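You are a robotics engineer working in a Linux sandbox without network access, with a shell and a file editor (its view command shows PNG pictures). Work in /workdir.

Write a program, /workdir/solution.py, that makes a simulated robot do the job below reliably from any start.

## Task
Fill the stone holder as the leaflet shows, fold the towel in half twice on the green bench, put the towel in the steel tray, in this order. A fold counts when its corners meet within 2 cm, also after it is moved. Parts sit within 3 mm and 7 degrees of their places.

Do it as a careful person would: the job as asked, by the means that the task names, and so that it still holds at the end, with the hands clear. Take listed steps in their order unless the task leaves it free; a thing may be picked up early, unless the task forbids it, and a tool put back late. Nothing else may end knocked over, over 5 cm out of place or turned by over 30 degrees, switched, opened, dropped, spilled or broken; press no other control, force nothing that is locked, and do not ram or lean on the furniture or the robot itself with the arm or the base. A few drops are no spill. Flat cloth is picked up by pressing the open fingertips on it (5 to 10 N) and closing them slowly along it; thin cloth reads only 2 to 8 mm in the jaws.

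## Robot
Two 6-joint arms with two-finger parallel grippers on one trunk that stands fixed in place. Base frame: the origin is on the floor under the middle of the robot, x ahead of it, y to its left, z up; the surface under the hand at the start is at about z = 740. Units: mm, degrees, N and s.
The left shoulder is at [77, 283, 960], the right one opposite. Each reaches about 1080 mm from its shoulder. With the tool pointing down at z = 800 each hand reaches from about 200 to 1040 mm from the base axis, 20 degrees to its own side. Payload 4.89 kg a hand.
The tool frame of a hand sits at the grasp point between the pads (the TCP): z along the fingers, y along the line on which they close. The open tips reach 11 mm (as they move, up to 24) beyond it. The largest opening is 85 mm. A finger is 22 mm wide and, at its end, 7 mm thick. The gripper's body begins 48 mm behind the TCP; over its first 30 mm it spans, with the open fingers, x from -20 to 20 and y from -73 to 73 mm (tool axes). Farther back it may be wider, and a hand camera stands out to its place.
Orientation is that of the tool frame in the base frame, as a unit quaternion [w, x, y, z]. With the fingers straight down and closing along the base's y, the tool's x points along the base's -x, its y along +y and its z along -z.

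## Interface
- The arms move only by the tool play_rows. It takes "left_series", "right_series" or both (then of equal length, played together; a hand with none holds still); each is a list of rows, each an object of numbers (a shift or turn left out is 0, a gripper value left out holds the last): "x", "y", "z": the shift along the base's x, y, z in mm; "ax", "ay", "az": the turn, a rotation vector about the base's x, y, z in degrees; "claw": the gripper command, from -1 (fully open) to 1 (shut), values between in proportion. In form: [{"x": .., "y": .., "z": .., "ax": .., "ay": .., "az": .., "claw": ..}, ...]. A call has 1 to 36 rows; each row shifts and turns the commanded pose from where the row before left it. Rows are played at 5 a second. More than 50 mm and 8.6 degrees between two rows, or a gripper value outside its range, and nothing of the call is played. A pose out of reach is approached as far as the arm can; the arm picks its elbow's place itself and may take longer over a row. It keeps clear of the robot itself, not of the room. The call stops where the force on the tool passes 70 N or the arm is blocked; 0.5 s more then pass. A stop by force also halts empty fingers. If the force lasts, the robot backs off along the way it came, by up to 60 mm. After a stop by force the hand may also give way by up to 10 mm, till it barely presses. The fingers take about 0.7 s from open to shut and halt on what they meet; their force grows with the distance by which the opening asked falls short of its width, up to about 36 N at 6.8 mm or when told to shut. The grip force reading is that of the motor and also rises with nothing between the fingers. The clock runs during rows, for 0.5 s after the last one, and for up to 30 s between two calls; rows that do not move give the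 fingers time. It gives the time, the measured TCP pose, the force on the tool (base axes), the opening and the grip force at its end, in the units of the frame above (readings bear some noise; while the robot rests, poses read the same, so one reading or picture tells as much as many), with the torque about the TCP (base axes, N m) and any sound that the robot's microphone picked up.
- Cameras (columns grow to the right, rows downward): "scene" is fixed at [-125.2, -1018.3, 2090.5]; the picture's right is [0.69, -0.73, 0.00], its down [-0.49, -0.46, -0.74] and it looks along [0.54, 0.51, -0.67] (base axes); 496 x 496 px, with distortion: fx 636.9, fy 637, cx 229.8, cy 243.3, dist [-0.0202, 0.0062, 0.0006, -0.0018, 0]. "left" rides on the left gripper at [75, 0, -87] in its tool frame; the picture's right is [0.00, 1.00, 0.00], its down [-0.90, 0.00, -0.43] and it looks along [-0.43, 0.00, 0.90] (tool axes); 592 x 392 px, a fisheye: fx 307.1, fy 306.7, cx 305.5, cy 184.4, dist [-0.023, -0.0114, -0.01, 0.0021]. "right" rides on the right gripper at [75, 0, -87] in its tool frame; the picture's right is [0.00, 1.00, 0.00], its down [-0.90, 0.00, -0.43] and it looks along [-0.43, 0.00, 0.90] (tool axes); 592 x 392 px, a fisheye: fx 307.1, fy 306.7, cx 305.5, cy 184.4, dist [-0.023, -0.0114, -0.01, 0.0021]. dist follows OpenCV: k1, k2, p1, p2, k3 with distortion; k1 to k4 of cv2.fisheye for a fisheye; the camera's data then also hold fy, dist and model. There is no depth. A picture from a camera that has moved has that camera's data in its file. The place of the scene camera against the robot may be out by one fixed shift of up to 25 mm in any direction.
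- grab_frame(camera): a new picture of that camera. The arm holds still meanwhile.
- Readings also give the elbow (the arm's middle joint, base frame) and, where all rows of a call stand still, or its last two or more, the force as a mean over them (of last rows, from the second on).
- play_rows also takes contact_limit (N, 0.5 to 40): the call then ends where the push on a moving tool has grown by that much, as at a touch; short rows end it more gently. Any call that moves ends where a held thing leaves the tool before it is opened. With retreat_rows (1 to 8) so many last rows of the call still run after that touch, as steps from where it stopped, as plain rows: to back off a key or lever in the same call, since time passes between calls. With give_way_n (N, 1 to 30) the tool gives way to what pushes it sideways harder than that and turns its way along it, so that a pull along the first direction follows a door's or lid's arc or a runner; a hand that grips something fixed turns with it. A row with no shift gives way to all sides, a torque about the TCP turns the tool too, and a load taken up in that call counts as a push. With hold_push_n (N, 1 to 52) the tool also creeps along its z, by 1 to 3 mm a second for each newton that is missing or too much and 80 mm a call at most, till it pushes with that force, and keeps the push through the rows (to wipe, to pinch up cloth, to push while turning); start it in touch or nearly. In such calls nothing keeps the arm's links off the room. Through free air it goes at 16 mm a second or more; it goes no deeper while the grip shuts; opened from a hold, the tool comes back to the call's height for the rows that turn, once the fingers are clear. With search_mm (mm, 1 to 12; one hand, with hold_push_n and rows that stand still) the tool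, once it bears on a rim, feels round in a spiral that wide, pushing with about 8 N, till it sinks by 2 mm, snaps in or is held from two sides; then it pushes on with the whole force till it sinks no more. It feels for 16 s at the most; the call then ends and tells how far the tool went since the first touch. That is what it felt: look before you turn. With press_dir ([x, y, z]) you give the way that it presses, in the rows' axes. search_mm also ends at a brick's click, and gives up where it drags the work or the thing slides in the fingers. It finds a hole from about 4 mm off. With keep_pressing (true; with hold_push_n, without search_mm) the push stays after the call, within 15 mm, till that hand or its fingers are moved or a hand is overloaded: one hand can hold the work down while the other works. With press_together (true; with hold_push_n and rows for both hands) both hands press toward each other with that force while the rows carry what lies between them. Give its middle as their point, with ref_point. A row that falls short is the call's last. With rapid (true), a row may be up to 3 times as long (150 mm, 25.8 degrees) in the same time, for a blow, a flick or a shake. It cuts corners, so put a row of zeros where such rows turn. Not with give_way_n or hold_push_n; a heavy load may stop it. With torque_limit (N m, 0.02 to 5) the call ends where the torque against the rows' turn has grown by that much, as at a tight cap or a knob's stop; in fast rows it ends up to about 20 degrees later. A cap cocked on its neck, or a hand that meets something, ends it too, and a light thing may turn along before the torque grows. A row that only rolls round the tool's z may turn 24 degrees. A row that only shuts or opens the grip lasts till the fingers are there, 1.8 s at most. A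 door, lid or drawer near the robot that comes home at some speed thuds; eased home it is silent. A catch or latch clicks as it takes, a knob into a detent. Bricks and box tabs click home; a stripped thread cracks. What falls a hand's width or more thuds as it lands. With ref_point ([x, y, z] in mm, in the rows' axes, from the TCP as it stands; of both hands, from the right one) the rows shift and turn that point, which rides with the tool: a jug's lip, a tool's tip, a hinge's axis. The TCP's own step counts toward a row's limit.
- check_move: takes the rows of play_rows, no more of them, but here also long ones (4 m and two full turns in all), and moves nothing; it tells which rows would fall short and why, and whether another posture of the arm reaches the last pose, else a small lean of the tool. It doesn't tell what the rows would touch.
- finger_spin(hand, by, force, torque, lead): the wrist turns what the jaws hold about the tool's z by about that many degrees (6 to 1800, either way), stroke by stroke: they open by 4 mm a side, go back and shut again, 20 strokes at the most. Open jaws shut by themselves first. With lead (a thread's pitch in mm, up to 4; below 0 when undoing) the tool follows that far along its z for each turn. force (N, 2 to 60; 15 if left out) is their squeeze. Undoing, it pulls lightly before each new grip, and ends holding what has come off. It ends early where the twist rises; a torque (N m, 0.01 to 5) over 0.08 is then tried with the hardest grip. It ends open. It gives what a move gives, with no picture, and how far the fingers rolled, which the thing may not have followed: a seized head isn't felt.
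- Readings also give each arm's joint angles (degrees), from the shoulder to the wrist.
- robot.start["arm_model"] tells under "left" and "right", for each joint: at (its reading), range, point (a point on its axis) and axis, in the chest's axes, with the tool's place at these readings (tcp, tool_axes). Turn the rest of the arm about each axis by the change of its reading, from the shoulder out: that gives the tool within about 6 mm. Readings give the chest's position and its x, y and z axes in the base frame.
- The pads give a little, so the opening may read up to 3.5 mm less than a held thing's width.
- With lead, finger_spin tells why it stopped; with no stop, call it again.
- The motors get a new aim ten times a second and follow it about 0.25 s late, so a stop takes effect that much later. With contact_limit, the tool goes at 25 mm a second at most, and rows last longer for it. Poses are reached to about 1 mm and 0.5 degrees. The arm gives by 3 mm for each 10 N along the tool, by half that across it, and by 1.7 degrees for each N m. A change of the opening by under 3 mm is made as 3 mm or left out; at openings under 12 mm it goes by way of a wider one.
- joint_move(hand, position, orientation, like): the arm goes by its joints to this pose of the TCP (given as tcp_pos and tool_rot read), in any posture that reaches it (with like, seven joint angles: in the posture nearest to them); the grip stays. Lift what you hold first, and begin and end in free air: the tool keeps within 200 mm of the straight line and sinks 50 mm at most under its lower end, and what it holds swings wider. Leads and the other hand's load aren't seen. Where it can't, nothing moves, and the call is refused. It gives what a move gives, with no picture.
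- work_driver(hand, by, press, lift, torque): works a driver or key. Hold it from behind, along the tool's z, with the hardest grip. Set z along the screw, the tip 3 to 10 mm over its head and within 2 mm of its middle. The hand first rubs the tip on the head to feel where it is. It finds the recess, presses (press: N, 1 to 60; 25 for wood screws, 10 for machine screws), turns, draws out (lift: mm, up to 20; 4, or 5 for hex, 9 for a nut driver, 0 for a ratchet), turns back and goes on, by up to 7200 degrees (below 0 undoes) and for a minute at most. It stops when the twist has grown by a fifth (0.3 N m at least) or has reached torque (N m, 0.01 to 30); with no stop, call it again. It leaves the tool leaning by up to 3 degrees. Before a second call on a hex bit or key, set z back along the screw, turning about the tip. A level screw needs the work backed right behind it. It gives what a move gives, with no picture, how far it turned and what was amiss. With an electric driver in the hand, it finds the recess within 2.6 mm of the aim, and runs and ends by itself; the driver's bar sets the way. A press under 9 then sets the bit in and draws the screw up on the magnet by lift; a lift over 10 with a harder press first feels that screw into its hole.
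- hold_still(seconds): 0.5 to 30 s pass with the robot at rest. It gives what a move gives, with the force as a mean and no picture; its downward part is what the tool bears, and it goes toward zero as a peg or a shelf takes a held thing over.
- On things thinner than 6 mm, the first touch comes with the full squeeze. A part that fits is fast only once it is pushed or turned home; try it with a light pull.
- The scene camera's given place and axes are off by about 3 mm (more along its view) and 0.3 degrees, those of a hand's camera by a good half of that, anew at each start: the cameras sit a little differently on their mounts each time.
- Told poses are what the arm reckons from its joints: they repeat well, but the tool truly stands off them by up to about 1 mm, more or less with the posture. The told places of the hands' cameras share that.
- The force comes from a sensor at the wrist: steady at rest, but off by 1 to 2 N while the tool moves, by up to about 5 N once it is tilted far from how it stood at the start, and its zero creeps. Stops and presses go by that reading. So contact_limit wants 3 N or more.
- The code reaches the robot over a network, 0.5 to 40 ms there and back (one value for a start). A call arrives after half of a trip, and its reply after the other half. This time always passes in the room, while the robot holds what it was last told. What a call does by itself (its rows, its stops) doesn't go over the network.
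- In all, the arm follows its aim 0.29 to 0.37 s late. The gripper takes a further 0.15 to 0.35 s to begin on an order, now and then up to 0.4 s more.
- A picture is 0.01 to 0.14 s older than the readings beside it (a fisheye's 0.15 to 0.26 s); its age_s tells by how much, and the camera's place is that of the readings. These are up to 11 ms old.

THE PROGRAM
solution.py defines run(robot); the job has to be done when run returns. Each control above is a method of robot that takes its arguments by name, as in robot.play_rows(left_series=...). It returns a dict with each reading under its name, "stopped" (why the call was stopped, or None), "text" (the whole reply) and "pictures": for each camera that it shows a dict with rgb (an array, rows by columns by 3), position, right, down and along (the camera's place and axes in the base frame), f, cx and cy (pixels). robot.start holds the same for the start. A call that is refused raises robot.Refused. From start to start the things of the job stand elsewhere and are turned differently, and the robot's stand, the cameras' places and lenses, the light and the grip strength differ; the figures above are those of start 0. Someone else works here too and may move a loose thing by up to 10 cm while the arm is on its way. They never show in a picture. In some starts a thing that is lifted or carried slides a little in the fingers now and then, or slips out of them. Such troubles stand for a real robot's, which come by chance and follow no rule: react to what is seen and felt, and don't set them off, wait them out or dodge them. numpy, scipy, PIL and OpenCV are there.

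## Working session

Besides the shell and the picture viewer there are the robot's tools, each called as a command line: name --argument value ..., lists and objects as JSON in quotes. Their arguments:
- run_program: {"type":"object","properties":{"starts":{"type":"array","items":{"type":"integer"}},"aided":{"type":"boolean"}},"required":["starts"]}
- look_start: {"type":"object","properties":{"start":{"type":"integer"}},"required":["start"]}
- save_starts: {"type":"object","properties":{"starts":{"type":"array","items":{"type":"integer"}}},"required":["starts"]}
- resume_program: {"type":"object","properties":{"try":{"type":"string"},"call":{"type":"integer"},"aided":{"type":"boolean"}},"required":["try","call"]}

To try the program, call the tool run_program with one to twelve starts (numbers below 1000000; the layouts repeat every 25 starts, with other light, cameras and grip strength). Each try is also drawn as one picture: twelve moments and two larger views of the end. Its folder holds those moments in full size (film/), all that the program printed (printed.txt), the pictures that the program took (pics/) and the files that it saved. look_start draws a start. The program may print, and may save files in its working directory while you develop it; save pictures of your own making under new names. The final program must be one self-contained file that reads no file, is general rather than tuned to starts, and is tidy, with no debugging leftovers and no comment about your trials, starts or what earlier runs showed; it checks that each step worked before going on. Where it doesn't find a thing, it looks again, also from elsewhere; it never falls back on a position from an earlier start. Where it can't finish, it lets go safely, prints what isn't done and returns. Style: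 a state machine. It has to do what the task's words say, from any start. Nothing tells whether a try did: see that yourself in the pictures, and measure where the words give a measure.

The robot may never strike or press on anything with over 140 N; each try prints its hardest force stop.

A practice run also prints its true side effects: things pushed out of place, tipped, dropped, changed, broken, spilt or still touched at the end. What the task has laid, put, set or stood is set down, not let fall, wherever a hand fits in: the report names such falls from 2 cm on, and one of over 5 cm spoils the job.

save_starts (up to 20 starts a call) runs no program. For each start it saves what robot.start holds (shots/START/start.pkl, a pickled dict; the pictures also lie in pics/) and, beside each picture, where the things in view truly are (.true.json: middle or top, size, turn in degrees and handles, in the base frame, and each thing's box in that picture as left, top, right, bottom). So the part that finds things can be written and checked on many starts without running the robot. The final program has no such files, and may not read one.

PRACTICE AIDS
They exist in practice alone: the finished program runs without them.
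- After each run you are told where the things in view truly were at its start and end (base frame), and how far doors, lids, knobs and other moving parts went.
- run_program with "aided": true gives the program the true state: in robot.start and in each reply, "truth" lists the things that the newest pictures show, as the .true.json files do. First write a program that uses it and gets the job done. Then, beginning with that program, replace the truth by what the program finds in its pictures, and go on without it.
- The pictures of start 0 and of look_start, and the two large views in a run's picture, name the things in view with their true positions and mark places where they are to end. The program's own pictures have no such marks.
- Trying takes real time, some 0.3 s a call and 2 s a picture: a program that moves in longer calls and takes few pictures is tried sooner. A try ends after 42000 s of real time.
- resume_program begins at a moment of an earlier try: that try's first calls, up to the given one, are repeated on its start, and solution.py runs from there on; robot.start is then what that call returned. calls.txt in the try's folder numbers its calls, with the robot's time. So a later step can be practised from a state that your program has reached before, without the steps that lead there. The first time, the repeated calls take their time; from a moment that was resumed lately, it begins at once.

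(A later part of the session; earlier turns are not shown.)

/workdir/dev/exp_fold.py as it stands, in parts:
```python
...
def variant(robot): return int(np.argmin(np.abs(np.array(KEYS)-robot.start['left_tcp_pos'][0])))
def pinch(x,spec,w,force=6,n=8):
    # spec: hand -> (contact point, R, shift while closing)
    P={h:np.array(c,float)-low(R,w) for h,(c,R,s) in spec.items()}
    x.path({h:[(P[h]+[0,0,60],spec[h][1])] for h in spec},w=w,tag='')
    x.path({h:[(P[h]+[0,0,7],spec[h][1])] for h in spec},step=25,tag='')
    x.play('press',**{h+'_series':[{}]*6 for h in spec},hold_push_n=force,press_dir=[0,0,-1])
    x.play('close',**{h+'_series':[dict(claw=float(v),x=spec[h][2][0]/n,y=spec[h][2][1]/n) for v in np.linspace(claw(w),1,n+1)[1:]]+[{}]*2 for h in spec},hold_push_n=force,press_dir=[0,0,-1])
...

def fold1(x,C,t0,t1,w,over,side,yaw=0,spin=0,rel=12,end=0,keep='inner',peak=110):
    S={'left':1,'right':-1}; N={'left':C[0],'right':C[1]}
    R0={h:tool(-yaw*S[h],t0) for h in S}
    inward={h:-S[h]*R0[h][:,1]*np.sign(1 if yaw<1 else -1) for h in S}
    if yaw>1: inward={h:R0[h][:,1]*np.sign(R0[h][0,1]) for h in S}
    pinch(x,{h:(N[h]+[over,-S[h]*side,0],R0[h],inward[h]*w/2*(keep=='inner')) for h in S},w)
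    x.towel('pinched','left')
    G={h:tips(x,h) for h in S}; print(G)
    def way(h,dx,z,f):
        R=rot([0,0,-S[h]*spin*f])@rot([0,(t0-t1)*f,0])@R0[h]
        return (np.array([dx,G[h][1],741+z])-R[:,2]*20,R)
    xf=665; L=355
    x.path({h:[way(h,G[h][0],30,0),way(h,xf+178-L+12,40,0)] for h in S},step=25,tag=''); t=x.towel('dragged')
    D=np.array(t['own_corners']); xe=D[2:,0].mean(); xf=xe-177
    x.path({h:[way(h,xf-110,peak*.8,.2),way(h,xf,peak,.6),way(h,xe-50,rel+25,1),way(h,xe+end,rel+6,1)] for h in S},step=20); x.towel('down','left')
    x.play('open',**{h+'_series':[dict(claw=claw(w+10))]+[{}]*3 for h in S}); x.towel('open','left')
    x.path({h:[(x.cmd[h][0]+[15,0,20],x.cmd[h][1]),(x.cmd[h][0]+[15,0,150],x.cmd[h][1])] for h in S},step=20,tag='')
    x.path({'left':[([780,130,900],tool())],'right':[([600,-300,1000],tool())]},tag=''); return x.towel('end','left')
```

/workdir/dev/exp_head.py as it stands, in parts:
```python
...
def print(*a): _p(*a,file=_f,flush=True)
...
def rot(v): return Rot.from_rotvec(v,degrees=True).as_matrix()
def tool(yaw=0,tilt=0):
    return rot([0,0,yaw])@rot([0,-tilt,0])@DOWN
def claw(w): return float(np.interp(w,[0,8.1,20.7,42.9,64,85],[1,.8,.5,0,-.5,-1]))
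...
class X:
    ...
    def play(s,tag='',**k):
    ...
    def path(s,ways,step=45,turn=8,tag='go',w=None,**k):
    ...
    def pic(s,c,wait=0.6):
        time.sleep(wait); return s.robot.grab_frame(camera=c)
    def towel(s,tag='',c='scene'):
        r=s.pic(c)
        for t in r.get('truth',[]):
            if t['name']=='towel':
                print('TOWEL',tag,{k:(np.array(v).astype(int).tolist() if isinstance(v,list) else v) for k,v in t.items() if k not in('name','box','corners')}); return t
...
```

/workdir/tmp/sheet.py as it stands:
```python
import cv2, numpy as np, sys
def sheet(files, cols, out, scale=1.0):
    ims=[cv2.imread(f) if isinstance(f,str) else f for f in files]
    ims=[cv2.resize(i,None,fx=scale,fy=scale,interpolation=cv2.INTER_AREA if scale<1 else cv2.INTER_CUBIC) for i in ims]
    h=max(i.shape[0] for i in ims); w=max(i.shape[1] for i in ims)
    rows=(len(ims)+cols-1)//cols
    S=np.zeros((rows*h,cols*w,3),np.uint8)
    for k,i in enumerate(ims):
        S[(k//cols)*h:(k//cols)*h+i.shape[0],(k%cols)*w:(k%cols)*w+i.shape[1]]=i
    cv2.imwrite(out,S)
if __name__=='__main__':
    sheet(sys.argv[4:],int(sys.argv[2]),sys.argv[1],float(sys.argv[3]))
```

run_program --starts '[6,31,56,81,106,131]' --aided true

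```text
start 6: the program ran to its end; ended at 26 s after 15 calls; force stops 0; side effects: none; picture: runs/009_start6/film.png
truly, at the start (base frame, mm): coarse water stone middle [720.0, -101.0, 765.0], turned -85.0 degrees; medium water stone middle [722.0, -172.0, 765.0], turned -106.0 degrees; fine water stone middle [773.0, -241.0, 765.0], turned -79.0 degrees; leather strop middle [753.0, -305.0, 763.0], turned -100.0 degrees; long slip stone middle [829.0, -379.0, 762.0], turned 56.0 degrees; short slip stone middle [682.0, -367.0, 762.0], turned -128.0 degrees; rubbing stone middle [699.0, 555.0, 767.0], turned 157.0 degrees; polishing bar middle [706.0, 342.0, 770.0], turned 109.0 degrees; honing oil flask middle [745.0, 397.0, 790.0], turned 76.0 degrees; towel middle [855.0, 130.0, 742.0], its own corners [[678.0, 286.0, 741.0], [678.0, -26.0, 741.0], [1033.0, -25.0, 741.0], [1033.0, 286.0, 742.0]], 96% lying open; green bench top [985.0, 130.0, 740.0], turned -90.0 degrees; cloth tray top [934.0, 474.0, 744.0], turned -68.0 degrees
truly, at the end (base frame, mm): coarse water stone middle [720.0, -101.0, 765.0], turned -85.0 degrees; medium water stone middle [722.0, -172.0, 765.0], turned -106.0 degrees; fine water stone middle [773.0, -241.0, 765.0], turned -79.0 degrees; leather strop middle [753.0, -305.0, 763.0], turned -100.0 degrees; long slip stone middle [829.0, -379.0, 762.0], turned 56.0 degrees; short slip stone middle [682.0, -367.0, 762.0], turned -128.0 degrees; rubbing stone middle [699.0, 555.0, 767.0], turned 157.0 degrees; polishing bar middle [706.0, 342.0, 770.0], turned 109.0 degrees; honing oil flask middle [745.0, 397.0, 790.0], turned 76.0 degrees; towel middle [855.0, 130.0, 742.0], its own corners [[679.0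, 286.0, 741.0], [678.0, -25.0, 741.0], [1033.0, -26.0, 741.0], [1032.0, 286.0, 742.0]], 96% lying open; green bench top [985.0, 130.0, 740.0], turned -90.0 degrees; cloth tray top [934.0, 474.0, 744.0], turned -68.0 degrees

start 31: the program ran to its end; ended at 27 s after 15 calls; force stops 0; side effects: none; picture: runs/009_start31/film.png
truly, at the start (base frame, mm): coarse water stone middle [720.0, -101.0, 765.0], turned -85.0 degrees; medium water stone middle [722.0, -172.0, 765.0], turned -106.0 degrees; fine water stone middle [773.0, -241.0, 765.0], turned -79.0 degrees; leather strop middle [753.0, -305.0, 763.0], turned -100.0 degrees; long slip stone middle [829.0, -379.0, 762.0], turned 56.0 degrees; short slip stone middle [682.0, -367.0, 762.0], turned -128.0 degrees; rubbing stone middle [699.0, 555.0, 767.0], turned 157.0 degrees; polishing bar middle [706.0, 342.0, 770.0], turned 109.0 degrees; honing oil flask middle [745.0, 397.0, 790.0], turned 76.0 degrees; towel middle [855.0, 130.0, 742.0], its own corners [[678.0, 286.0, 741.0], [678.0, -26.0, 741.0], [1033.0, -25.0, 741.0], [1033.0, 286.0, 742.0]], 96% lying open; green bench top [985.0, 130.0, 740.0], turned -90.0 degrees; cloth tray top [934.0, 474.0, 744.0], turned -68.0 degrees; steel tray middle [934.0, 474.0, 751.0], turned -68.0 degrees
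truly, at the end (base frame, mm): coarse water stone middle [720.0, -101.0, 765.0], turned -85.0 degrees; medium water stone middle [722.0, -172.0, 765.0], turned -106.0 degrees; fine water stone middle [773.0, -241.0, 765.0], turned -79.0 degrees; leather strop middle [753.0, -305.0, 763.0], turned -100.0 degrees; long slip stone middle [829.0, -379.0, 762.0], turned 56.0 degrees; short slip stone middle [682.0, -367.0, 762.0], turned -128.0 degrees; rubbing stone middle [699.0, 555.0, 767.0], turned 157.0 degrees; polishing bar middle [706.0, 342.0, 770.0], turned 109.0 degrees; honing oil flask middle [745.0, 397.0, 790.0], turned 76.0 degrees; towel middle [764.0, 191.0, 747.0], its own corners [[890.0, 242.0, 764.0], [630.0, 95.0, 745.0], [903.0, 56.0, 741.0], [820.0, 364.0, 742.0]], 51% lying open; green bench top [985.0, 130.0, 740.0], turned -90.0 degrees; cloth tray top [934.0, 474.0, 744.0], turned -68.0 degrees; steel tray middle [934.0, 474.0, 751.0], turned -68.0 degrees

start 56: the program ran to its end; ended at 26 s after 15 calls; force stops 0; side effects: none; picture: runs/009_start56/film.png
truly, at the start (base frame, mm): coarse water stone middle [720.0, -101.0, 765.0], turned -85.0 degrees; medium water stone middle [722.0, -172.0, 765.0], turned -106.0 degrees; fine water stone middle [773.0, -241.0, 765.0], turned -79.0 degrees; leather strop middle [753.0, -305.0, 763.0], turned -100.0 degrees; long slip stone middle [829.0, -379.0, 762.0], turned 56.0 degrees; short slip stone middle [682.0, -367.0, 762.0], turned -128.0 degrees; rubbing stone middle [699.0, 555.0, 767.0], turned 157.0 degrees; polishing bar middle [706.0, 342.0, 770.0], turned 109.0 degrees; honing oil flask middle [745.0, 397.0, 790.0], turned 76.0 degrees; towel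 middle [855.0, 130.0, 742.0], its own corners [[678.0, 286.0, 741.0], [678.0, -26.0, 741.0], [1033.0, -25.0, 741.0], [1033.0, 286.0, 742.0]], 96% lying open; green bench top [985.0, 130.0, 740.0], turned -90.0 degrees; cloth tray top [934.0, 474.0, 744.0], turned -68.0 degrees
truly, at the end (base frame, mm): coarse water stone middle [720.0, -101.0, 765.0], turned -85.0 degrees; medium water stone middle [722.0, -172.0, 765.0], turned -106.0 degrees; fine water stone middle [773.0, -241.0, 765.0], turned -79.0 degrees; leather strop middle [753.0, -305.0, 763.0], turned -100.0 degrees; long slip stone middle [829.0, -379.0, 762.0], turned 56.0 degrees; short slip stone middle [682.0, -367.0, 762.0], turned -128.0 degrees; rubbing stone middle [699.0, 555.0, 767.0], turned 157.0 degrees; polishing bar middle [706.0, 342.0, 770.0], turned 109.0 degrees; honing oil flask middle [745.0, 397.0, 790.0], turned 76.0 degrees; towel middle [730.0, 141.0, 744.0], its own corners [[783.0, 293.0, 764.0], [781.0, 33.0, 760.0], [839.0, -22.0, 741.0], [842.0, 293.0, 742.0]], 55% lying open; green bench top [985.0, 130.0, 740.0], turned -90.0 degrees; cloth tray top [934.0, 474.0, 744.0], turned -68.0 degrees; steel tray middle [934.0, 474.0, 751.0], turned -68.0 degrees

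start 81: the program ran to its end; ended at 28 s after 15 calls; force stops 0; side effects: none; picture: runs/009_start81/film.png
truly, at the start (base frame, mm): coarse water stone middle [720.0, -101.0, 765.0], turned -85.0 degrees; medium water stone middle [722.0, -172.0, 765.0], turned -106.0 degrees; fine water stone middle [773.0, -241.0, 765.0], turned -79.0 degrees; leather strop middle [753.0, -305.0, 763.0], turned -100.0 degrees; long slip stone middle [829.0, -379.0, 762.0], turned 56.0 degrees; short slip stone middle [682.0, -367.0, 762.0], turned -128.0 degrees; rubbing stone middle [699.0, 555.0, 767.0], turned 157.0 degrees; polishing bar middle [706.0, 342.0, 770.0], turned 109.0 degrees; honing oil flask middle [745.0, 397.0, 790.0], turned 76.0 degrees; towel middle [855.0, 130.0, 742.0], its own corners [[678.0, 286.0, 741.0], [678.0, -26.0, 741.0], [1033.0, -25.0, 741.0], [1033.0, 286.0, 742.0]], 96% lying open; green bench top [985.0, 130.0, 740.0], turned -90.0 degrees; cloth tray top [934.0, 474.0, 744.0], turned -68.0 degrees
truly, at the end (base frame, mm): coarse water stone middle [720.0, -101.0, 765.0], turned -85.0 degrees; medium water stone middle [722.0, -172.0, 765.0], turned -106.0 degrees; fine water stone middle [773.0, -241.0, 765.0], turned -79.0 degrees; leather strop middle [753.0, -305.0, 763.0], turned -100.0 degrees; long slip stone middle [829.0, -379.0, 762.0], turned 56.0 degrees; short slip stone middle [682.0, -367.0, 762.0], turned -128.0 degrees; rubbing stone middle [699.0, 555.0, 767.0], turned 157.0 degrees; polishing bar middle [706.0, 342.0, 770.0], turned 109.0 degrees; honing oil flask middle [745.0, 397.0, 790.0], turned 76.0 degrees; towel middle [766.0, 185.0, 746.0], its own corners [[877.0,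 286.0, 775.0], [647.0, 103.0, 748.0], [902.0, 47.0, 741.0], [829.0, 356.0, 742.0]], 52% lying open; green bench top [985.0, 130.0, 740.0], turned -90.0 degrees; cloth tray top [934.0, 474.0, 744.0], turned -68.0 degrees; steel tray middle [934.0, 474.0, 751.0], turned -68.0 degrees

start 106: the program ran to its end; ended at 28 s after 15 calls; force stops 0; side effects: none; picture: runs/009_start106/film.png
truly, at the start (base frame, mm): coarse water stone middle [720.0, -101.0, 765.0], turned -85.0 degrees; medium water stone middle [722.0, -172.0, 765.0], turned -106.0 degrees; fine water stone middle [773.0, -241.0, 765.0], turned -79.0 degrees; leather strop middle [753.0, -305.0, 763.0], turned -100.0 degrees; long slip stone middle [829.0, -379.0, 762.0], turned 56.0 degrees; short slip stone middle [682.0, -367.0, 762.0], turned -128.0 degrees; rubbing stone middle [698.0, 555.0, 767.0], turned 158.0 degrees; polishing bar middle [706.0, 342.0, 770.0], turned 109.0 degrees; honing oil flask middle [745.0, 397.0, 790.0], turned 76.0 degrees; towel middle [855.0, 131.0, 742.0], its own corners [[678.0, 286.0, 741.0], [678.0, -26.0, 741.0], [1033.0, -24.0, 741.0], [1033.0, 286.0, 742.0]], 96% lying open; green bench top [985.0, 130.0, 740.0], turned -90.0 degrees; cloth tray top [934.0, 474.0, 744.0], turned -68.0 degrees; steel tray middle [934.0, 474.0, 751.0], turned -68.0 degrees
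truly, at the end (base frame, mm): coarse water stone middle [720.0, -101.0, 765.0], turned -85.0 degrees; medium water stone middle [722.0, -172.0, 765.0], turned -106.0 degrees; fine water stone middle [773.0, -241.0, 765.0], turned -79.0 degrees; leather strop middle [753.0, -305.0, 763.0], turned -100.0 degrees; long slip stone middle [829.0, -379.0, 762.0], turned 56.0 degrees; short slip stone middle [682.0, -367.0, 762.0], turned -128.0 degrees; rubbing stone middle [698.0, 555.0, 767.0], turned 158.0 degrees; polishing bar middle [706.0, 342.0, 770.0], turned 109.0 degrees; honing oil flask middle [745.0, 397.0, 790.0], turned 76.0 degrees; towel middle [750.0, 131.0, 742.0], its own corners [[826.0, 285.0, 756.0], [824.0, -25.0, 758.0], [836.0, -27.0, 741.0], [837.0, 289.0, 742.0]], 50% lying open; green bench top [985.0, 130.0, 740.0], turned -90.0 degrees; cloth tray top [934.0, 474.0, 744.0], turned -68.0 degrees; steel tray middle [934.0, 474.0, 751.0], turned -68.0 degrees

start 131: the program ran to its end; ended at 25 s after 15 calls; force stops 0; side effects: none; picture: runs/009_start131/film.png
truly, at the start (base frame, mm): coarse water stone middle [720.0, -101.0, 765.0], turned -85.0 degrees; medium water stone middle [722.0, -172.0, 765.0], turned -106.0 degrees; fine water stone middle [773.0, -241.0, 765.0], turned -79.0 degrees; leather strop middle [753.0, -305.0, 763.0], turned -100.0 degrees; long slip stone middle [829.0, -379.0, 762.0], turned 56.0 degrees; short slip stone middle [682.0, -367.0, 762.0], turned -128.0 degrees; rubbing stone middle [699.0, 555.0, 767.0], turned 157.0 degrees; polishing bar middle [706.0, 342.0, 770.0], turned 109.0 degrees; honing oil flask middle [745.0, 397.0, 790.0], turned 76.0 degrees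; towel middle [855.0, 130.0, 742.0], its own corners [[678.0, 286.0, 741.0], [678.0, -26.0, 741.0], [1033.0, -25.0, 741.0], [1033.0, 286.0, 742.0]], 96% lying open; green bench top [985.0, 130.0, 740.0], turned -90.0 degrees; cloth tray top [934.0, 474.0, 744.0], turned -68.0 degrees
truly, at the end (base frame, mm): coarse water stone middle [719.0, -103.0, 765.0], turned -86.0 degrees; medium water stone middle [722.0, -172.0, 765.0], turned -106.0 degrees; fine water stone middle [773.0, -241.0, 765.0], turned -79.0 degrees; leather strop middle [753.0, -305.0, 763.0], turned -100.0 degrees; long slip stone middle [829.0, -379.0, 762.0], turned 56.0 degrees; short slip stone middle [682.0, -367.0, 762.0], turned -128.0 degrees; polishing bar middle [706.0, 342.0, 770.0], turned 109.0 degrees; honing oil flask middle [745.0, 397.0, 790.0], turned 76.0 degrees; towel middle [755.0, 131.0, 742.0], its own corners [[844.0, 276.0, 752.0], [832.0, -13.0, 753.0], [845.0, -22.0, 741.0], [837.0, 293.0, 742.0]], 50% lying open; green bench top [985.0, 130.0, 740.0], turned -90.0 degrees; cloth tray top [934.0, 474.0, 744.0], turned -68.0 degrees; steel tray middle [934.0, 474.0, 751.0], turned -68.0 degrees
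```

```bash
cd /workdir; ls runs/009_start6; for s in 6 31 56 81 106 131; do d=runs/009_start$s; grep -E "^(close|\{'t0|TOWEL (down|end))" $d/log.txt | sed -e "s/'centre.*top_z'//; s/'own_corners'://" | cut -c1-120; done; python3 tmp/sheet.py tmp/s5.png 4 0.8 $(for s in 106 131; do ls runs/009_start$s/pics/*left.png | tail -n 4; done)
```

```text
calls.txt
film
film.png
log.txt
pics
printed.txt
solution.py
{'t0': 0, 't1': 0, 'w': 20, 'over': 7, 'side': 10, 'yaw': 90, 'end': -10}
close l [693.8 275.8 765. ] [  0.1  -0.1 -89.9] w 0.0 g 24.3 F [-1.6, 0.2, 6.0]  t 9.6
close r [694.1 -15.3 765. ] [ 0.3 -0.1 89.8] w 0.0 g 14.4 F [-1.9, -0.6, 5.7]  t 9.6
TOWEL down {: 758.0,  [[679, 286, 741], [678, -25, 741], [1033, -26, 741], [1032, 286, 742]], 'lies_open': 0.96}
TOWEL end {: 758.0,  [[679, 286, 741], [678, -25, 741], [1033, -26, 741], [1032, 286, 742]], 'lies_open': 0.96}
{'t0': 60, 't1': 0, 'w': 20, 'over': 5, 'side': 10, 'rel': 18, 'end': -5}
close l [667.4 266.2 762.4] [ -0.1 -60.7   0.1] w 2.1 g 27.3 F [-0.1, 0.8, 6.2]  t 9.5
close r [667.4  -6.6 762.9] [  0.1 -60.4  -0.2] w 0.0 g 22.9 F [-1.3, -1.6, 6.7]  t 9.5
TOWEL down {: 770.0,  [[845, 267, 758], [632, 94, 746], [903, 56, 741], [820, 364, 742]], 'lies_open': 0.5}
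TOWEL end {: 771.0,  [[890, 242, 764], [630, 95, 745], [903, 56, 741], [820, 364, 742]], 'lies_open': 0.51}
{'t0': 45, 't1': 0, 'w': 20, 'over': 8, 'side': 10, 'spin': 90, 'end': -5}
close l [676.1 266.2 765.3] [  0.  -45.2  -0.1] w 1.8 g 17.9 F [-1.6, -0.6, 5.7]  t 8.6
close r [676.7  -6.9 766.2] [  0.2 -45.4  -0.4] w 5.6 g 28.0 F [-0.6, -2.3, 6.5]  t 8.6
TOWEL down {: 782.0,  [[780, 287, 771], [781, 33, 760], [839, -22, 741], [842, 293, 742]], 'lies_open': 0.54}
TOWEL end {: 774.0,  [[783, 293, 764], [781, 33, 760], [839, -22, 741], [842, 293, 742]], 'lies_open': 0.55}
{'t0': 0, 't1': 0, 'w': 30, 'over': 8, 'side': 8, 'yaw': 45.0, 'end': -10}
close l [696.  287.1 765.5] [ -0.1  -0.2 -45.3] w 2.0 g 14.6 F [-1.1, -4.0, 5.6]  t 8.8
close r [695.9 -27.  765.1] [ 0.1 -0.1 45.1] w 0.0 g 1.4 F [-1.7, 3.7, 6.2]  t 8.8
TOWEL down {: 771.0,  [[850, 294, 757], [648, 104, 748], [902, 47, 741], [829, 356, 742]], 'lies_open': 0.52}
TOWEL end {: 775.0,  [[877, 286, 775], [647, 103, 748], [902, 47, 741], [829, 356, 742]], 'lies_open': 0.52}
{'t0': 0, 't1': 0, 'w': 30, 'over': 12, 'side': 10, 'yaw': 90, 'end': -15}
close l [705.3 275.7 766. ] [  0.3  -0.  -90.2] w 2.4 g 36.2 F [-2.5, 0.9, 6.3]  t 9.6
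close r [705.1 -16.7 765.6] [ 0.1 -0.4 89.9] w 2.4 g 10.2 F [-2.4, 1.6, 6.5]  t 9.6
TOWEL down {: 762.0,  [[807, 284, 751], [808, -23, 752], [836, -27, 741], [837, 289, 742]], 'lies_open': 0.49}
TOWEL end {: 758.0,  [[826, 285, 756], [824, -25, 758], [836, -27, 741], [837, 289, 742]], 'lies_open': 0.5}
{'t0': 60, 't1': -10, 'w': 20, 'over': 8, 'side': 10, 'rel': 25, 'end': -10}
close l [669.9 266.4 762. ] [  0.1 -60.4  -0.1] w 2.0 g 8.3 F [4.4, 1.6, 5.7]  t 8.6
close r [671.3  -6.6 763. ] [  0.2 -60.3   0.1] w 5.1 g 31.0 F [1.0, -0.5, 6.1]  t 8.6
TOWEL down {: 777.0,  [[817, 266, 766], [811, -7, 766], [845, -22, 741], [837, 293, 742]], 'lies_open': 0.49}
TOWEL end {: 755.0,  [[844, 276, 752], [832, -13, 753], [845, -22, 741], [837, 293, 742]], 'lies_open': 0.5}
```

View /workdir/tmp/s5.png

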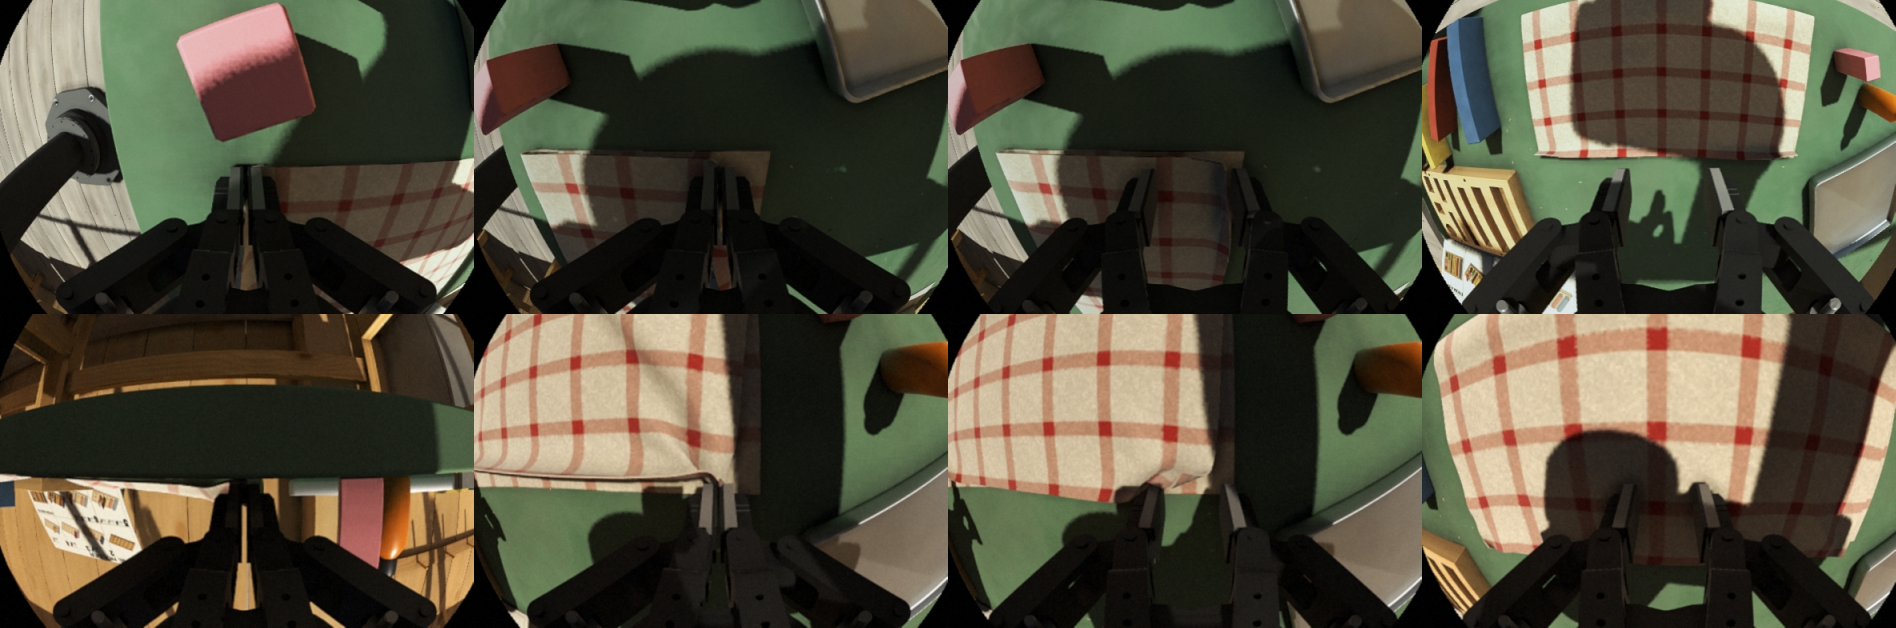

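```bash
cd /workdir
python3 - <<'E'
s=open('dev/exp_fold.py').read()
s=s[:s.index('def fold1')]+'''
def fold1(x,C,w=32,over=13,side=12,rel=10,end=-15,peak=110,sweep=3):
    S={'left':1,'right':-1}; N={'left':C[0],'right':C[1]}
    R0={h:tool(-90*S[h],0) for h in S}
    pinch(x,{h:(N[h]+[over,-S[h]*side,0],R0[h],np.array([w/2,0,0])) for h in S},w)
    G={h:x.cmd[h][0] for h in S}
    def way(h,dx,z): return (np.array([dx,G[h][1],741+z+24]),R0[h])
    xf=665; L=355
    x.path({h:[way(h,G[h][0],26),way(h,xf+178-L+27,36)] for h in S},step=25,tag=''); t=x.towel('dragged')
    D=np.array(t['own_corners']); xe=D[2:,0].mean(); xf=xe-177
    x.path({h:[way(h,xf-110,peak*.8),way(h,xf,peak),way(h,xe-60,rel+25),way(h,xe+end-5,rel)] for h in S},step=20,tag=''); x.towel('down')
    x.play('',**{h+'_series':[dict(claw=claw(40))]+[{}]*3 for h in S}); x.towel('open')
    x.path({h:[way(h,xe+end-5,sweep+3),way(h,xe+40,sweep+3),way(h,xe+40,100)] for h in S},step=15,tag='')
    x.path({'left':[([780,130,900],tool())],'right':[([600,-100,1000],tool())]},tag=''); return x.towel('end1','left')
def fold2(x,C,w=40,over=16,roll=0,force=7,keep=1,rel=12,end=-20,sweep=6,tn=40,tf=5,peak=100):
    xe=C[2:,0].mean(); yl=C[3,1]; yr=C[2,1]
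    R={'left':rot([roll,0,0])@tool(0,tf),'right':rot([roll,0,0])@tool(0,tn)}
    X0={'left':xe-22,'right':xe-177+18}
    x.path({'left':[([X0['left'],yr+over,900],R['left'])],'right':[([X0['right']-30,yr+over,900],R['right'])]},tag='',w=w)
    pinch(x,{h:([X0[h],yr+over,745],R[h],np.array([0,keep*w/2,0])) for h in R},w,force)
    x.towel('pinched2','left')
    G={h:x.cmd[h][0] for h in R}; g=G['left'][1]; ym=(yl+yr)/2
    def way(h,y,z): return (np.array([G[h][0],y,G[h][2]+z]),R[h])
    x.path({h:[way(h,g+10,35),way(h,ym-20,peak)] for h in R},step=20); x.towel('top2'); x.pic('left',0)
    x.path({h:[way(h,yl-60,rel+28),way(h,yl+end,rel)] for h in R},step=20); x.towel('down2','left')
    x.play('',**{h+'_series':[dict(claw=claw(46))]+[{}]*3 for h in R}); x.towel('open2','left')
    x.path({h:[way(h,yl+end,sweep),way(h,yl+30,sweep),way(h,yl+30,100)] for h in R},step=15,tag='')
    x.path({'left':[([800,200,880],tool())],'right':[([500,-100,1000],tool())]},tag=''); return x.towel('end2','left')
'''
open('dev/exp_fold.py','w').write(s)
E
cat dev/exp_head.py dev/exp_fold.py > solution.py; cat >> solution.py <<'E'
def run(robot):
    x=X(robot); t=x.towel('start'); C=np.array(t['own_corners'])
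    v=[dict(over=15),dict(over=15,roll=5),dict(over=27),dict(over=27,keep=0)][variant(robot)]
    print(v); t=fold1(x,C); fold2(x,np.array(t['own_corners']),**v)
E
cat > dev/tl.sh <<'E'
for d in "$@"; do echo $d; grep -E "^(close|STOP|\{|TOWEL (down|end|top|pinched2|open))" $d/log.txt | sed -e "s/'centre.*top_z'//; s/'own_corners'://; s/'lies_open'//; s/, /,/g" | cut -c1-${W:-125}; done
E
```

```text
(no output)
```

run_program --starts '[6,31,56,81]' --aided true

```text
start 6: the program ran to its end; ended at 55 s after 30 calls; force stops 0; side effects: none; picture: runs/010_start6/film.png
truly, at the start (base frame, mm): coarse water stone middle [720.0, -101.0, 765.0], turned -85.0 degrees; medium water stone middle [722.0, -172.0, 765.0], turned -106.0 degrees; fine water stone middle [773.0, -241.0, 765.0], turned -79.0 degrees; leather strop middle [753.0, -305.0, 763.0], turned -100.0 degrees; long slip stone middle [829.0, -379.0, 762.0], turned 56.0 degrees; short slip stone middle [682.0, -367.0, 762.0], turned -128.0 degrees; rubbing stone middle [699.0, 555.0, 767.0], turned 157.0 degrees; polishing bar middle [706.0, 342.0, 770.0], turned 109.0 degrees; honing oil flask middle [745.0, 397.0, 790.0], turned 76.0 degrees; towel middle [855.0, 130.0, 742.0], its own corners [[678.0, 286.0, 741.0], [678.0, -26.0, 741.0], [1033.0, -25.0, 741.0], [1033.0, 286.0, 742.0]], 96% lying open; green bench top [985.0, 130.0, 740.0], turned -90.0 degrees; cloth tray top [934.0, 474.0, 744.0], turned -68.0 degrees
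truly, at the end (base frame, mm): coarse water stone middle [720.0, -101.0, 765.0], turned -85.0 degrees; medium water stone middle [722.0, -172.0, 765.0], turned -106.0 degrees; fine water stone middle [773.0, -241.0, 765.0], turned -79.0 degrees; leather strop middle [753.0, -305.0, 763.0], turned -100.0 degrees; long slip stone middle [829.0, -379.0, 762.0], turned 56.0 degrees; short slip stone middle [682.0, -367.0, 762.0], turned -128.0 degrees; rubbing stone middle [699.0, 555.0, 767.0], turned 157.0 degrees; polishing bar middle [712.0, 364.0, 770.0], turned 84.0 degrees; honing oil flask middle [745.0, 397.0, 790.0], turned 76.0 degrees; towel middle [770.0, 253.0, 744.0], its own corners [[834.0, 342.0, 744.0], [835.0, 339.0, 758.0], [830.0, 329.0, 770.0], [835.0, 345.0, 742.0]], 25% lying open; green bench top [985.0, 130.0, 740.0], turned -90.0 degrees; cloth tray top [934.0, 474.0, 744.0], turned -68.0 degrees; steel tray middle [934.0, 474.0, 751.0], turned -68.0 degrees

start 31: the program ran to its end; ended at 53 s after 30 calls; force stops 0; side effects: none; picture: runs/010_start31/film.png
truly, at the start (base frame, mm): coarse water stone middle [720.0, -101.0, 765.0], turned -85.0 degrees; medium water stone middle [722.0, -172.0, 765.0], turned -106.0 degrees; fine water stone middle [773.0, -241.0, 765.0], turned -79.0 degrees; leather strop middle [753.0, -305.0, 763.0], turned -100.0 degrees; long slip stone middle [829.0, -379.0, 762.0], turned 56.0 degrees; short slip stone middle [682.0, -367.0, 762.0], turned -128.0 degrees; rubbing stone middle [699.0, 555.0, 767.0], turned 157.0 degrees; polishing bar middle [706.0, 342.0, 770.0], turned 109.0 degrees; honing oil flask middle [745.0, 397.0, 790.0], turned 76.0 degrees;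 towel middle [855.0, 130.0, 742.0], its own corners [[678.0, 286.0, 741.0], [678.0, -26.0, 741.0], [1033.0, -25.0, 741.0], [1033.0, 286.0, 742.0]], 96% lying open; green bench top [985.0, 130.0, 740.0], turned -90.0 degrees; cloth tray top [934.0, 474.0, 744.0], turned -68.0 degrees; steel tray middle [934.0, 474.0, 751.0], turned -68.0 degrees
truly, at the end (base frame, mm): coarse water stone middle [720.0, -101.0, 765.0], turned -85.0 degrees; medium water stone middle [722.0, -172.0, 765.0], turned -106.0 degrees; fine water stone middle [773.0, -241.0, 765.0], turned -79.0 degrees; leather strop middle [753.0, -305.0, 763.0], turned -100.0 degrees; long slip stone middle [829.0, -379.0, 762.0], turned 56.0 degrees; short slip stone middle [682.0, -367.0, 762.0], turned -128.0 degrees; rubbing stone middle [699.0, 555.0, 767.0], turned 157.0 degrees; polishing bar middle [713.0, 366.0, 770.0], turned 90.0 degrees; honing oil flask middle [745.0, 397.0, 790.0], turned 76.0 degrees; towel middle [761.0, 242.0, 746.0], its own corners [[839.0, 328.0, 744.0], [751.0, 158.0, 763.0], [791.0, 131.0, 743.0], [902.0, 312.0, 742.0]], 34% lying open; green bench top [985.0, 130.0, 740.0], turned -90.0 degrees; cloth tray top [938.0, 493.0, 744.0], turned -71.0 degrees; steel tray middle [938.0, 493.0, 751.0], turned -71.0 degrees

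start 56: the program ran to its end; ended at 53 s after 30 calls; force stops 0; side effects: none; picture: runs/010_start56/film.png
truly, at the start (base frame, mm): coarse water stone middle [720.0, -101.0, 765.0], turned -85.0 degrees; medium water stone middle [722.0, -172.0, 765.0], turned -106.0 degrees; fine water stone middle [773.0, -241.0, 765.0], turned -79.0 degrees; leather strop middle [753.0, -305.0, 763.0], turned -100.0 degrees; long slip stone middle [829.0, -379.0, 762.0], turned 56.0 degrees; short slip stone middle [682.0, -367.0, 762.0], turned -128.0 degrees; rubbing stone middle [699.0, 555.0, 767.0], turned 157.0 degrees; polishing bar middle [706.0, 342.0, 770.0], turned 109.0 degrees; honing oil flask middle [745.0, 397.0, 790.0], turned 76.0 degrees; towel middle [855.0, 130.0, 742.0], its own corners [[678.0, 286.0, 741.0], [678.0, -26.0, 741.0], [1033.0, -25.0, 741.0], [1033.0, 286.0, 742.0]], 96% lying open; green bench top [985.0, 130.0, 740.0], turned -90.0 degrees; cloth tray top [934.0, 474.0, 744.0], turned -68.0 degrees
truly, at the end (base frame, mm): coarse water stone middle [720.0, -101.0, 765.0], turned -85.0 degrees; medium water stone middle [722.0, -172.0, 765.0], turned -106.0 degrees; fine water stone middle [773.0, -241.0, 765.0], turned -79.0 degrees; leather strop middle [753.0, -305.0, 763.0], turned -100.0 degrees; long slip stone middle [829.0, -379.0, 762.0], turned 56.0 degrees; short slip stone middle [682.0, -367.0, 762.0], turned -128.0 degrees; rubbing stone middle [699.0, 555.0, 767.0], turned 157.0 degrees; polishing bar middle [708.0, 369.0, 770.0], turned 86.0 degrees; honing oil flask middle [745.0, 397.0, 790.0], turned 76.0 degrees; towel middle [776.0, 234.0, 744.0], its own corners [[878.0, 293.0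, 754.0], [844.0, 323.0, 741.0], [840.0, 319.0, 746.0], [875.0, 297.0, 741.0]], 28% lying open; green bench top [985.0, 130.0, 740.0], turned -90.0 degrees; cloth tray top [935.0, 475.0, 744.0], turned -68.0 degrees; steel tray middle [935.0, 475.0, 751.0], turned -68.0 degrees

start 81: the program ran to its end; ended at 59 s after 30 calls; force stops 0; side effects: none; picture: runs/010_start81/film.png
truly, at the start (base frame, mm): coarse water stone middle [720.0, -101.0, 765.0], turned -85.0 degrees; medium water stone middle [722.0, -172.0, 765.0], turned -106.0 degrees; fine water stone middle [773.0, -241.0, 765.0], turned -79.0 degrees; leather strop middle [753.0, -305.0, 763.0], turned -100.0 degrees; long slip stone middle [829.0, -379.0, 762.0], turned 56.0 degrees; short slip stone middle [682.0, -367.0, 762.0], turned -128.0 degrees; rubbing stone middle [699.0, 555.0, 767.0], turned 157.0 degrees; polishing bar middle [706.0, 342.0, 770.0], turned 109.0 degrees; honing oil flask middle [745.0, 397.0, 790.0], turned 76.0 degrees; towel middle [855.0, 130.0, 742.0], its own corners [[678.0, 286.0, 741.0], [678.0, -26.0, 741.0], [1033.0, -25.0, 741.0], [1033.0, 286.0, 742.0]], 96% lying open; green bench top [985.0, 130.0, 740.0], turned -90.0 degrees; cloth tray top [934.0, 474.0, 744.0], turned -68.0 degrees
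truly, at the end (base frame, mm): coarse water stone middle [720.0, -101.0, 765.0], turned -85.0 degrees; medium water stone middle [722.0, -172.0, 765.0], turned -106.0 degrees; fine water stone middle [773.0, -241.0, 765.0], turned -79.0 degrees; leather strop middle [753.0, -305.0, 763.0], turned -100.0 degrees; long slip stone middle [829.0, -379.0, 762.0], turned 56.0 degrees; short slip stone middle [682.0, -367.0, 762.0], turned -128.0 degrees; rubbing stone middle [699.0, 555.0, 767.0], turned 157.0 degrees; polishing bar middle [708.0, 362.0, 770.0], turned 86.0 degrees; honing oil flask middle [745.0, 397.0, 790.0], turned 76.0 degrees; towel middle [769.0, 227.0, 745.0], its own corners [[818.0, 287.0, 743.0], [782.0, 317.0, 741.0], [838.0, 324.0, 741.0], [872.0, 281.0, 742.0]], 28% lying open; green bench top [985.0, 130.0, 740.0], turned -90.0 degrees; cloth tray top [935.0, 475.0, 744.0], turned -68.0 degrees; steel tray middle [935.0, 475.0, 751.0], turned -68.0 degrees
```

```bash
cd /workdir; bash dev/tl.sh runs/010_start{6,31,56,81} | grep -v "^close . \[70"; python3 tmp/sheet.py tmp/s5.png 6 0.55 $(for s in 6 31 56 81; do ls runs/010_start$s/pics/*left.png | tail -n 6; done)
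```

```text
runs/010_start6
{'over': 15}
TOWEL down {: 762.0, [[817,282,750],[817,-22,747],[845,-26,741],[848,290,742]],: 0.5}
TOWEL open {: 758.0, [[836,285,758],[835,-21,757],[845,-25,741],[848,290,742]],: 0.5}
TOWEL end1 {: 754.0, [[846,286,751],[842,-21,754],[845,-25,741],[848,290,742]],: 0.5}
close l [834.2   9.7 766.6] [-0.3 -5.   0.5] w 5.1 g 9.3 F [-0.4,-2.1,6.4]  t 35.9
close r [682.6   8.3 766.6] [  0.  -40.2  -0.1] w 3.6 g 43.3 F [1.6,-1.3,6.4]  t 35.9
TOWEL pinched2 {: 758.0, [[846,284,751],[845,8,746],[839,-3,741],[848,288,742]],: 0.46}
TOWEL top2 {: 854.0, [[846,285,751],[844,114,842],[832,100,836],[848,289,742]],: 0.31}
TOWEL down2 {: 767.0, [[845,297,746],[845,271,756],[832,258,751],[846,300,742]],: 0.24}
TOWEL open2 {: 766.0, [[845,299,746],[839,285,766],[831,244,751],[846,302,742]],: 0.25}
TOWEL end2 {: 770.0, [[834,342,744],[835,339,758],[830,329,770],[835,345,742]],: 0.25}
runs/010_start31
{'over': 15,'roll': 5}
TOWEL down {: 760.0, [[817,282,748],[817,-20,747],[841,-22,741],[856,292,742]],: 0.47}
TOWEL open {: 757.0, [[798,290,744],[802,-20,745],[841,-22,741],[856,292,742]],: 0.47}
TOWEL end1 {: 756.0, [[838,289,744],[812,-18,744],[849,-23,741],[893,285,742]],: 0.47}
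close l [857.6   8.8 765.6] [ 4.8 -4.9 -0.2] w 0.0 g 21.0 F [-1.8,-1.7,7.1]  t 36.7
TOWEL pinched2 {: 758.0, [[833,288,744],[792,-17,746],[840,10,741],[890,285,742]],: 0.45}
STOP stopped in row 3 (left hand): the held thing left the tool; the commanded pose is now the measured one
TOWEL top2 {: 784.0, [[833,287,744],[792,-19,747],[842,-17,741],[890,285,742]],: 0.46}
TOWEL down2 {: 771.0, [[854,300,744],[749,134,767],[783,104,743],[905,274,742]],: 0.34}
TOWEL open2 {: 770.0, [[852,285,745],[745,128,762],[784,99,742],[906,269,742]],: 0.35}
TOWEL end2 {: 767.0, [[839,328,744],[751,158,763],[791,131,743],[902,312,742]],: 0.34}
runs/010_start56
{'over': 27}
TOWEL down {: 760.0, [[818,282,749],[817,-21,747],[845,-24,741],[864,288,742]],: 0.48}
TOWEL open {: 761.0, [[804,285,752],[802,-21,745],[845,-24,741],[864,288,742]],: 0.48}
TOWEL end1 {: 760.0, [[876,281,755],[840,-19,758],[844,-24,741],[874,288,741]],: 0.5}
close l [846.   21.7 766.9] [-0.3 -5.   0. ] w 4.9 g 5.5 F [-0.6,-2.5,6.9]  t 36.5
close r [694.1  21.5 767.1] [  0.4 -40.2  -0.1] w 6.6 g 11.2 F [-0.2,-3.4,6.1]  t 36.5
TOWEL pinched2 {: 760.0, [[877,279,755],[848,10,742],[843,8,740],[874,286,741]],: 0.46}
TOWEL top2 {: 852.0, [[877,279,755],[845,105,828],[843,104,826],[874,286,741]],: 0.32}
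TOWEL down2 {: 765.0, [[879,285,755],[845,257,747],[843,257,745],[877,290,741]],: 0.26}
TOWEL open2 {: 773.0, [[879,285,754],[844,292,773],[842,268,765],[876,290,741]],: 0.27}
TOWEL end2 {: 761.0, [[878,293,754],[844,323,741],[840,319,746],[875,297,741]],: 0.28}
runs/010_start81
{'over': 27,'keep': 0}
TOWEL down {: 760.0, [[817,283,748],[817,-20,747],[845,-25,741],[867,287,742]],: 0.5}
TOWEL open {: 756.0, [[790,290,745],[801,-20,745],[845,-25,741],[867,286,742]],: 0.5}
TOWEL end1 {: 756.0, [[828,294,745],[798,-20,746],[843,-27,741],[881,282,742]],: 0.5}
close l [ 8.488e+02 -6.000e-01  7.663e+02] [-0.3 -5.   0. ] w 2.0 g 36.5 F [-0.5,-0.5,7.2]  t 42.6
close r [ 6.969e+02 -2.000e-01  7.661e+02] [  0.7 -40.5   0.2] w 4.1 g 36.6 F [0.4,-0.6,6.5]  t 42.6
TOWEL pinched2 {: 762.0, [[821,277,745],[787,-32,755],[844,-11,741],[875,269,742]],: 0.47}
TOWEL top2 {: 865.0, [[819,276,745],[785,95,859],[843,98,827],[873,269,742]],: 0.31}
TOWEL down2 {: 781.0, [[820,281,750],[783,289,774],[844,249,746],[873,273,742]],: 0.25}
TOWEL open2 {: 777.0, [[819,280,747],[785,307,745],[839,284,777],[873,273,742]],: 0.27}
TOWEL end2 {: 762.0, [[818,287,743],[782,317,741],[838,324,741],[872,281,742]],: 0.28}
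```

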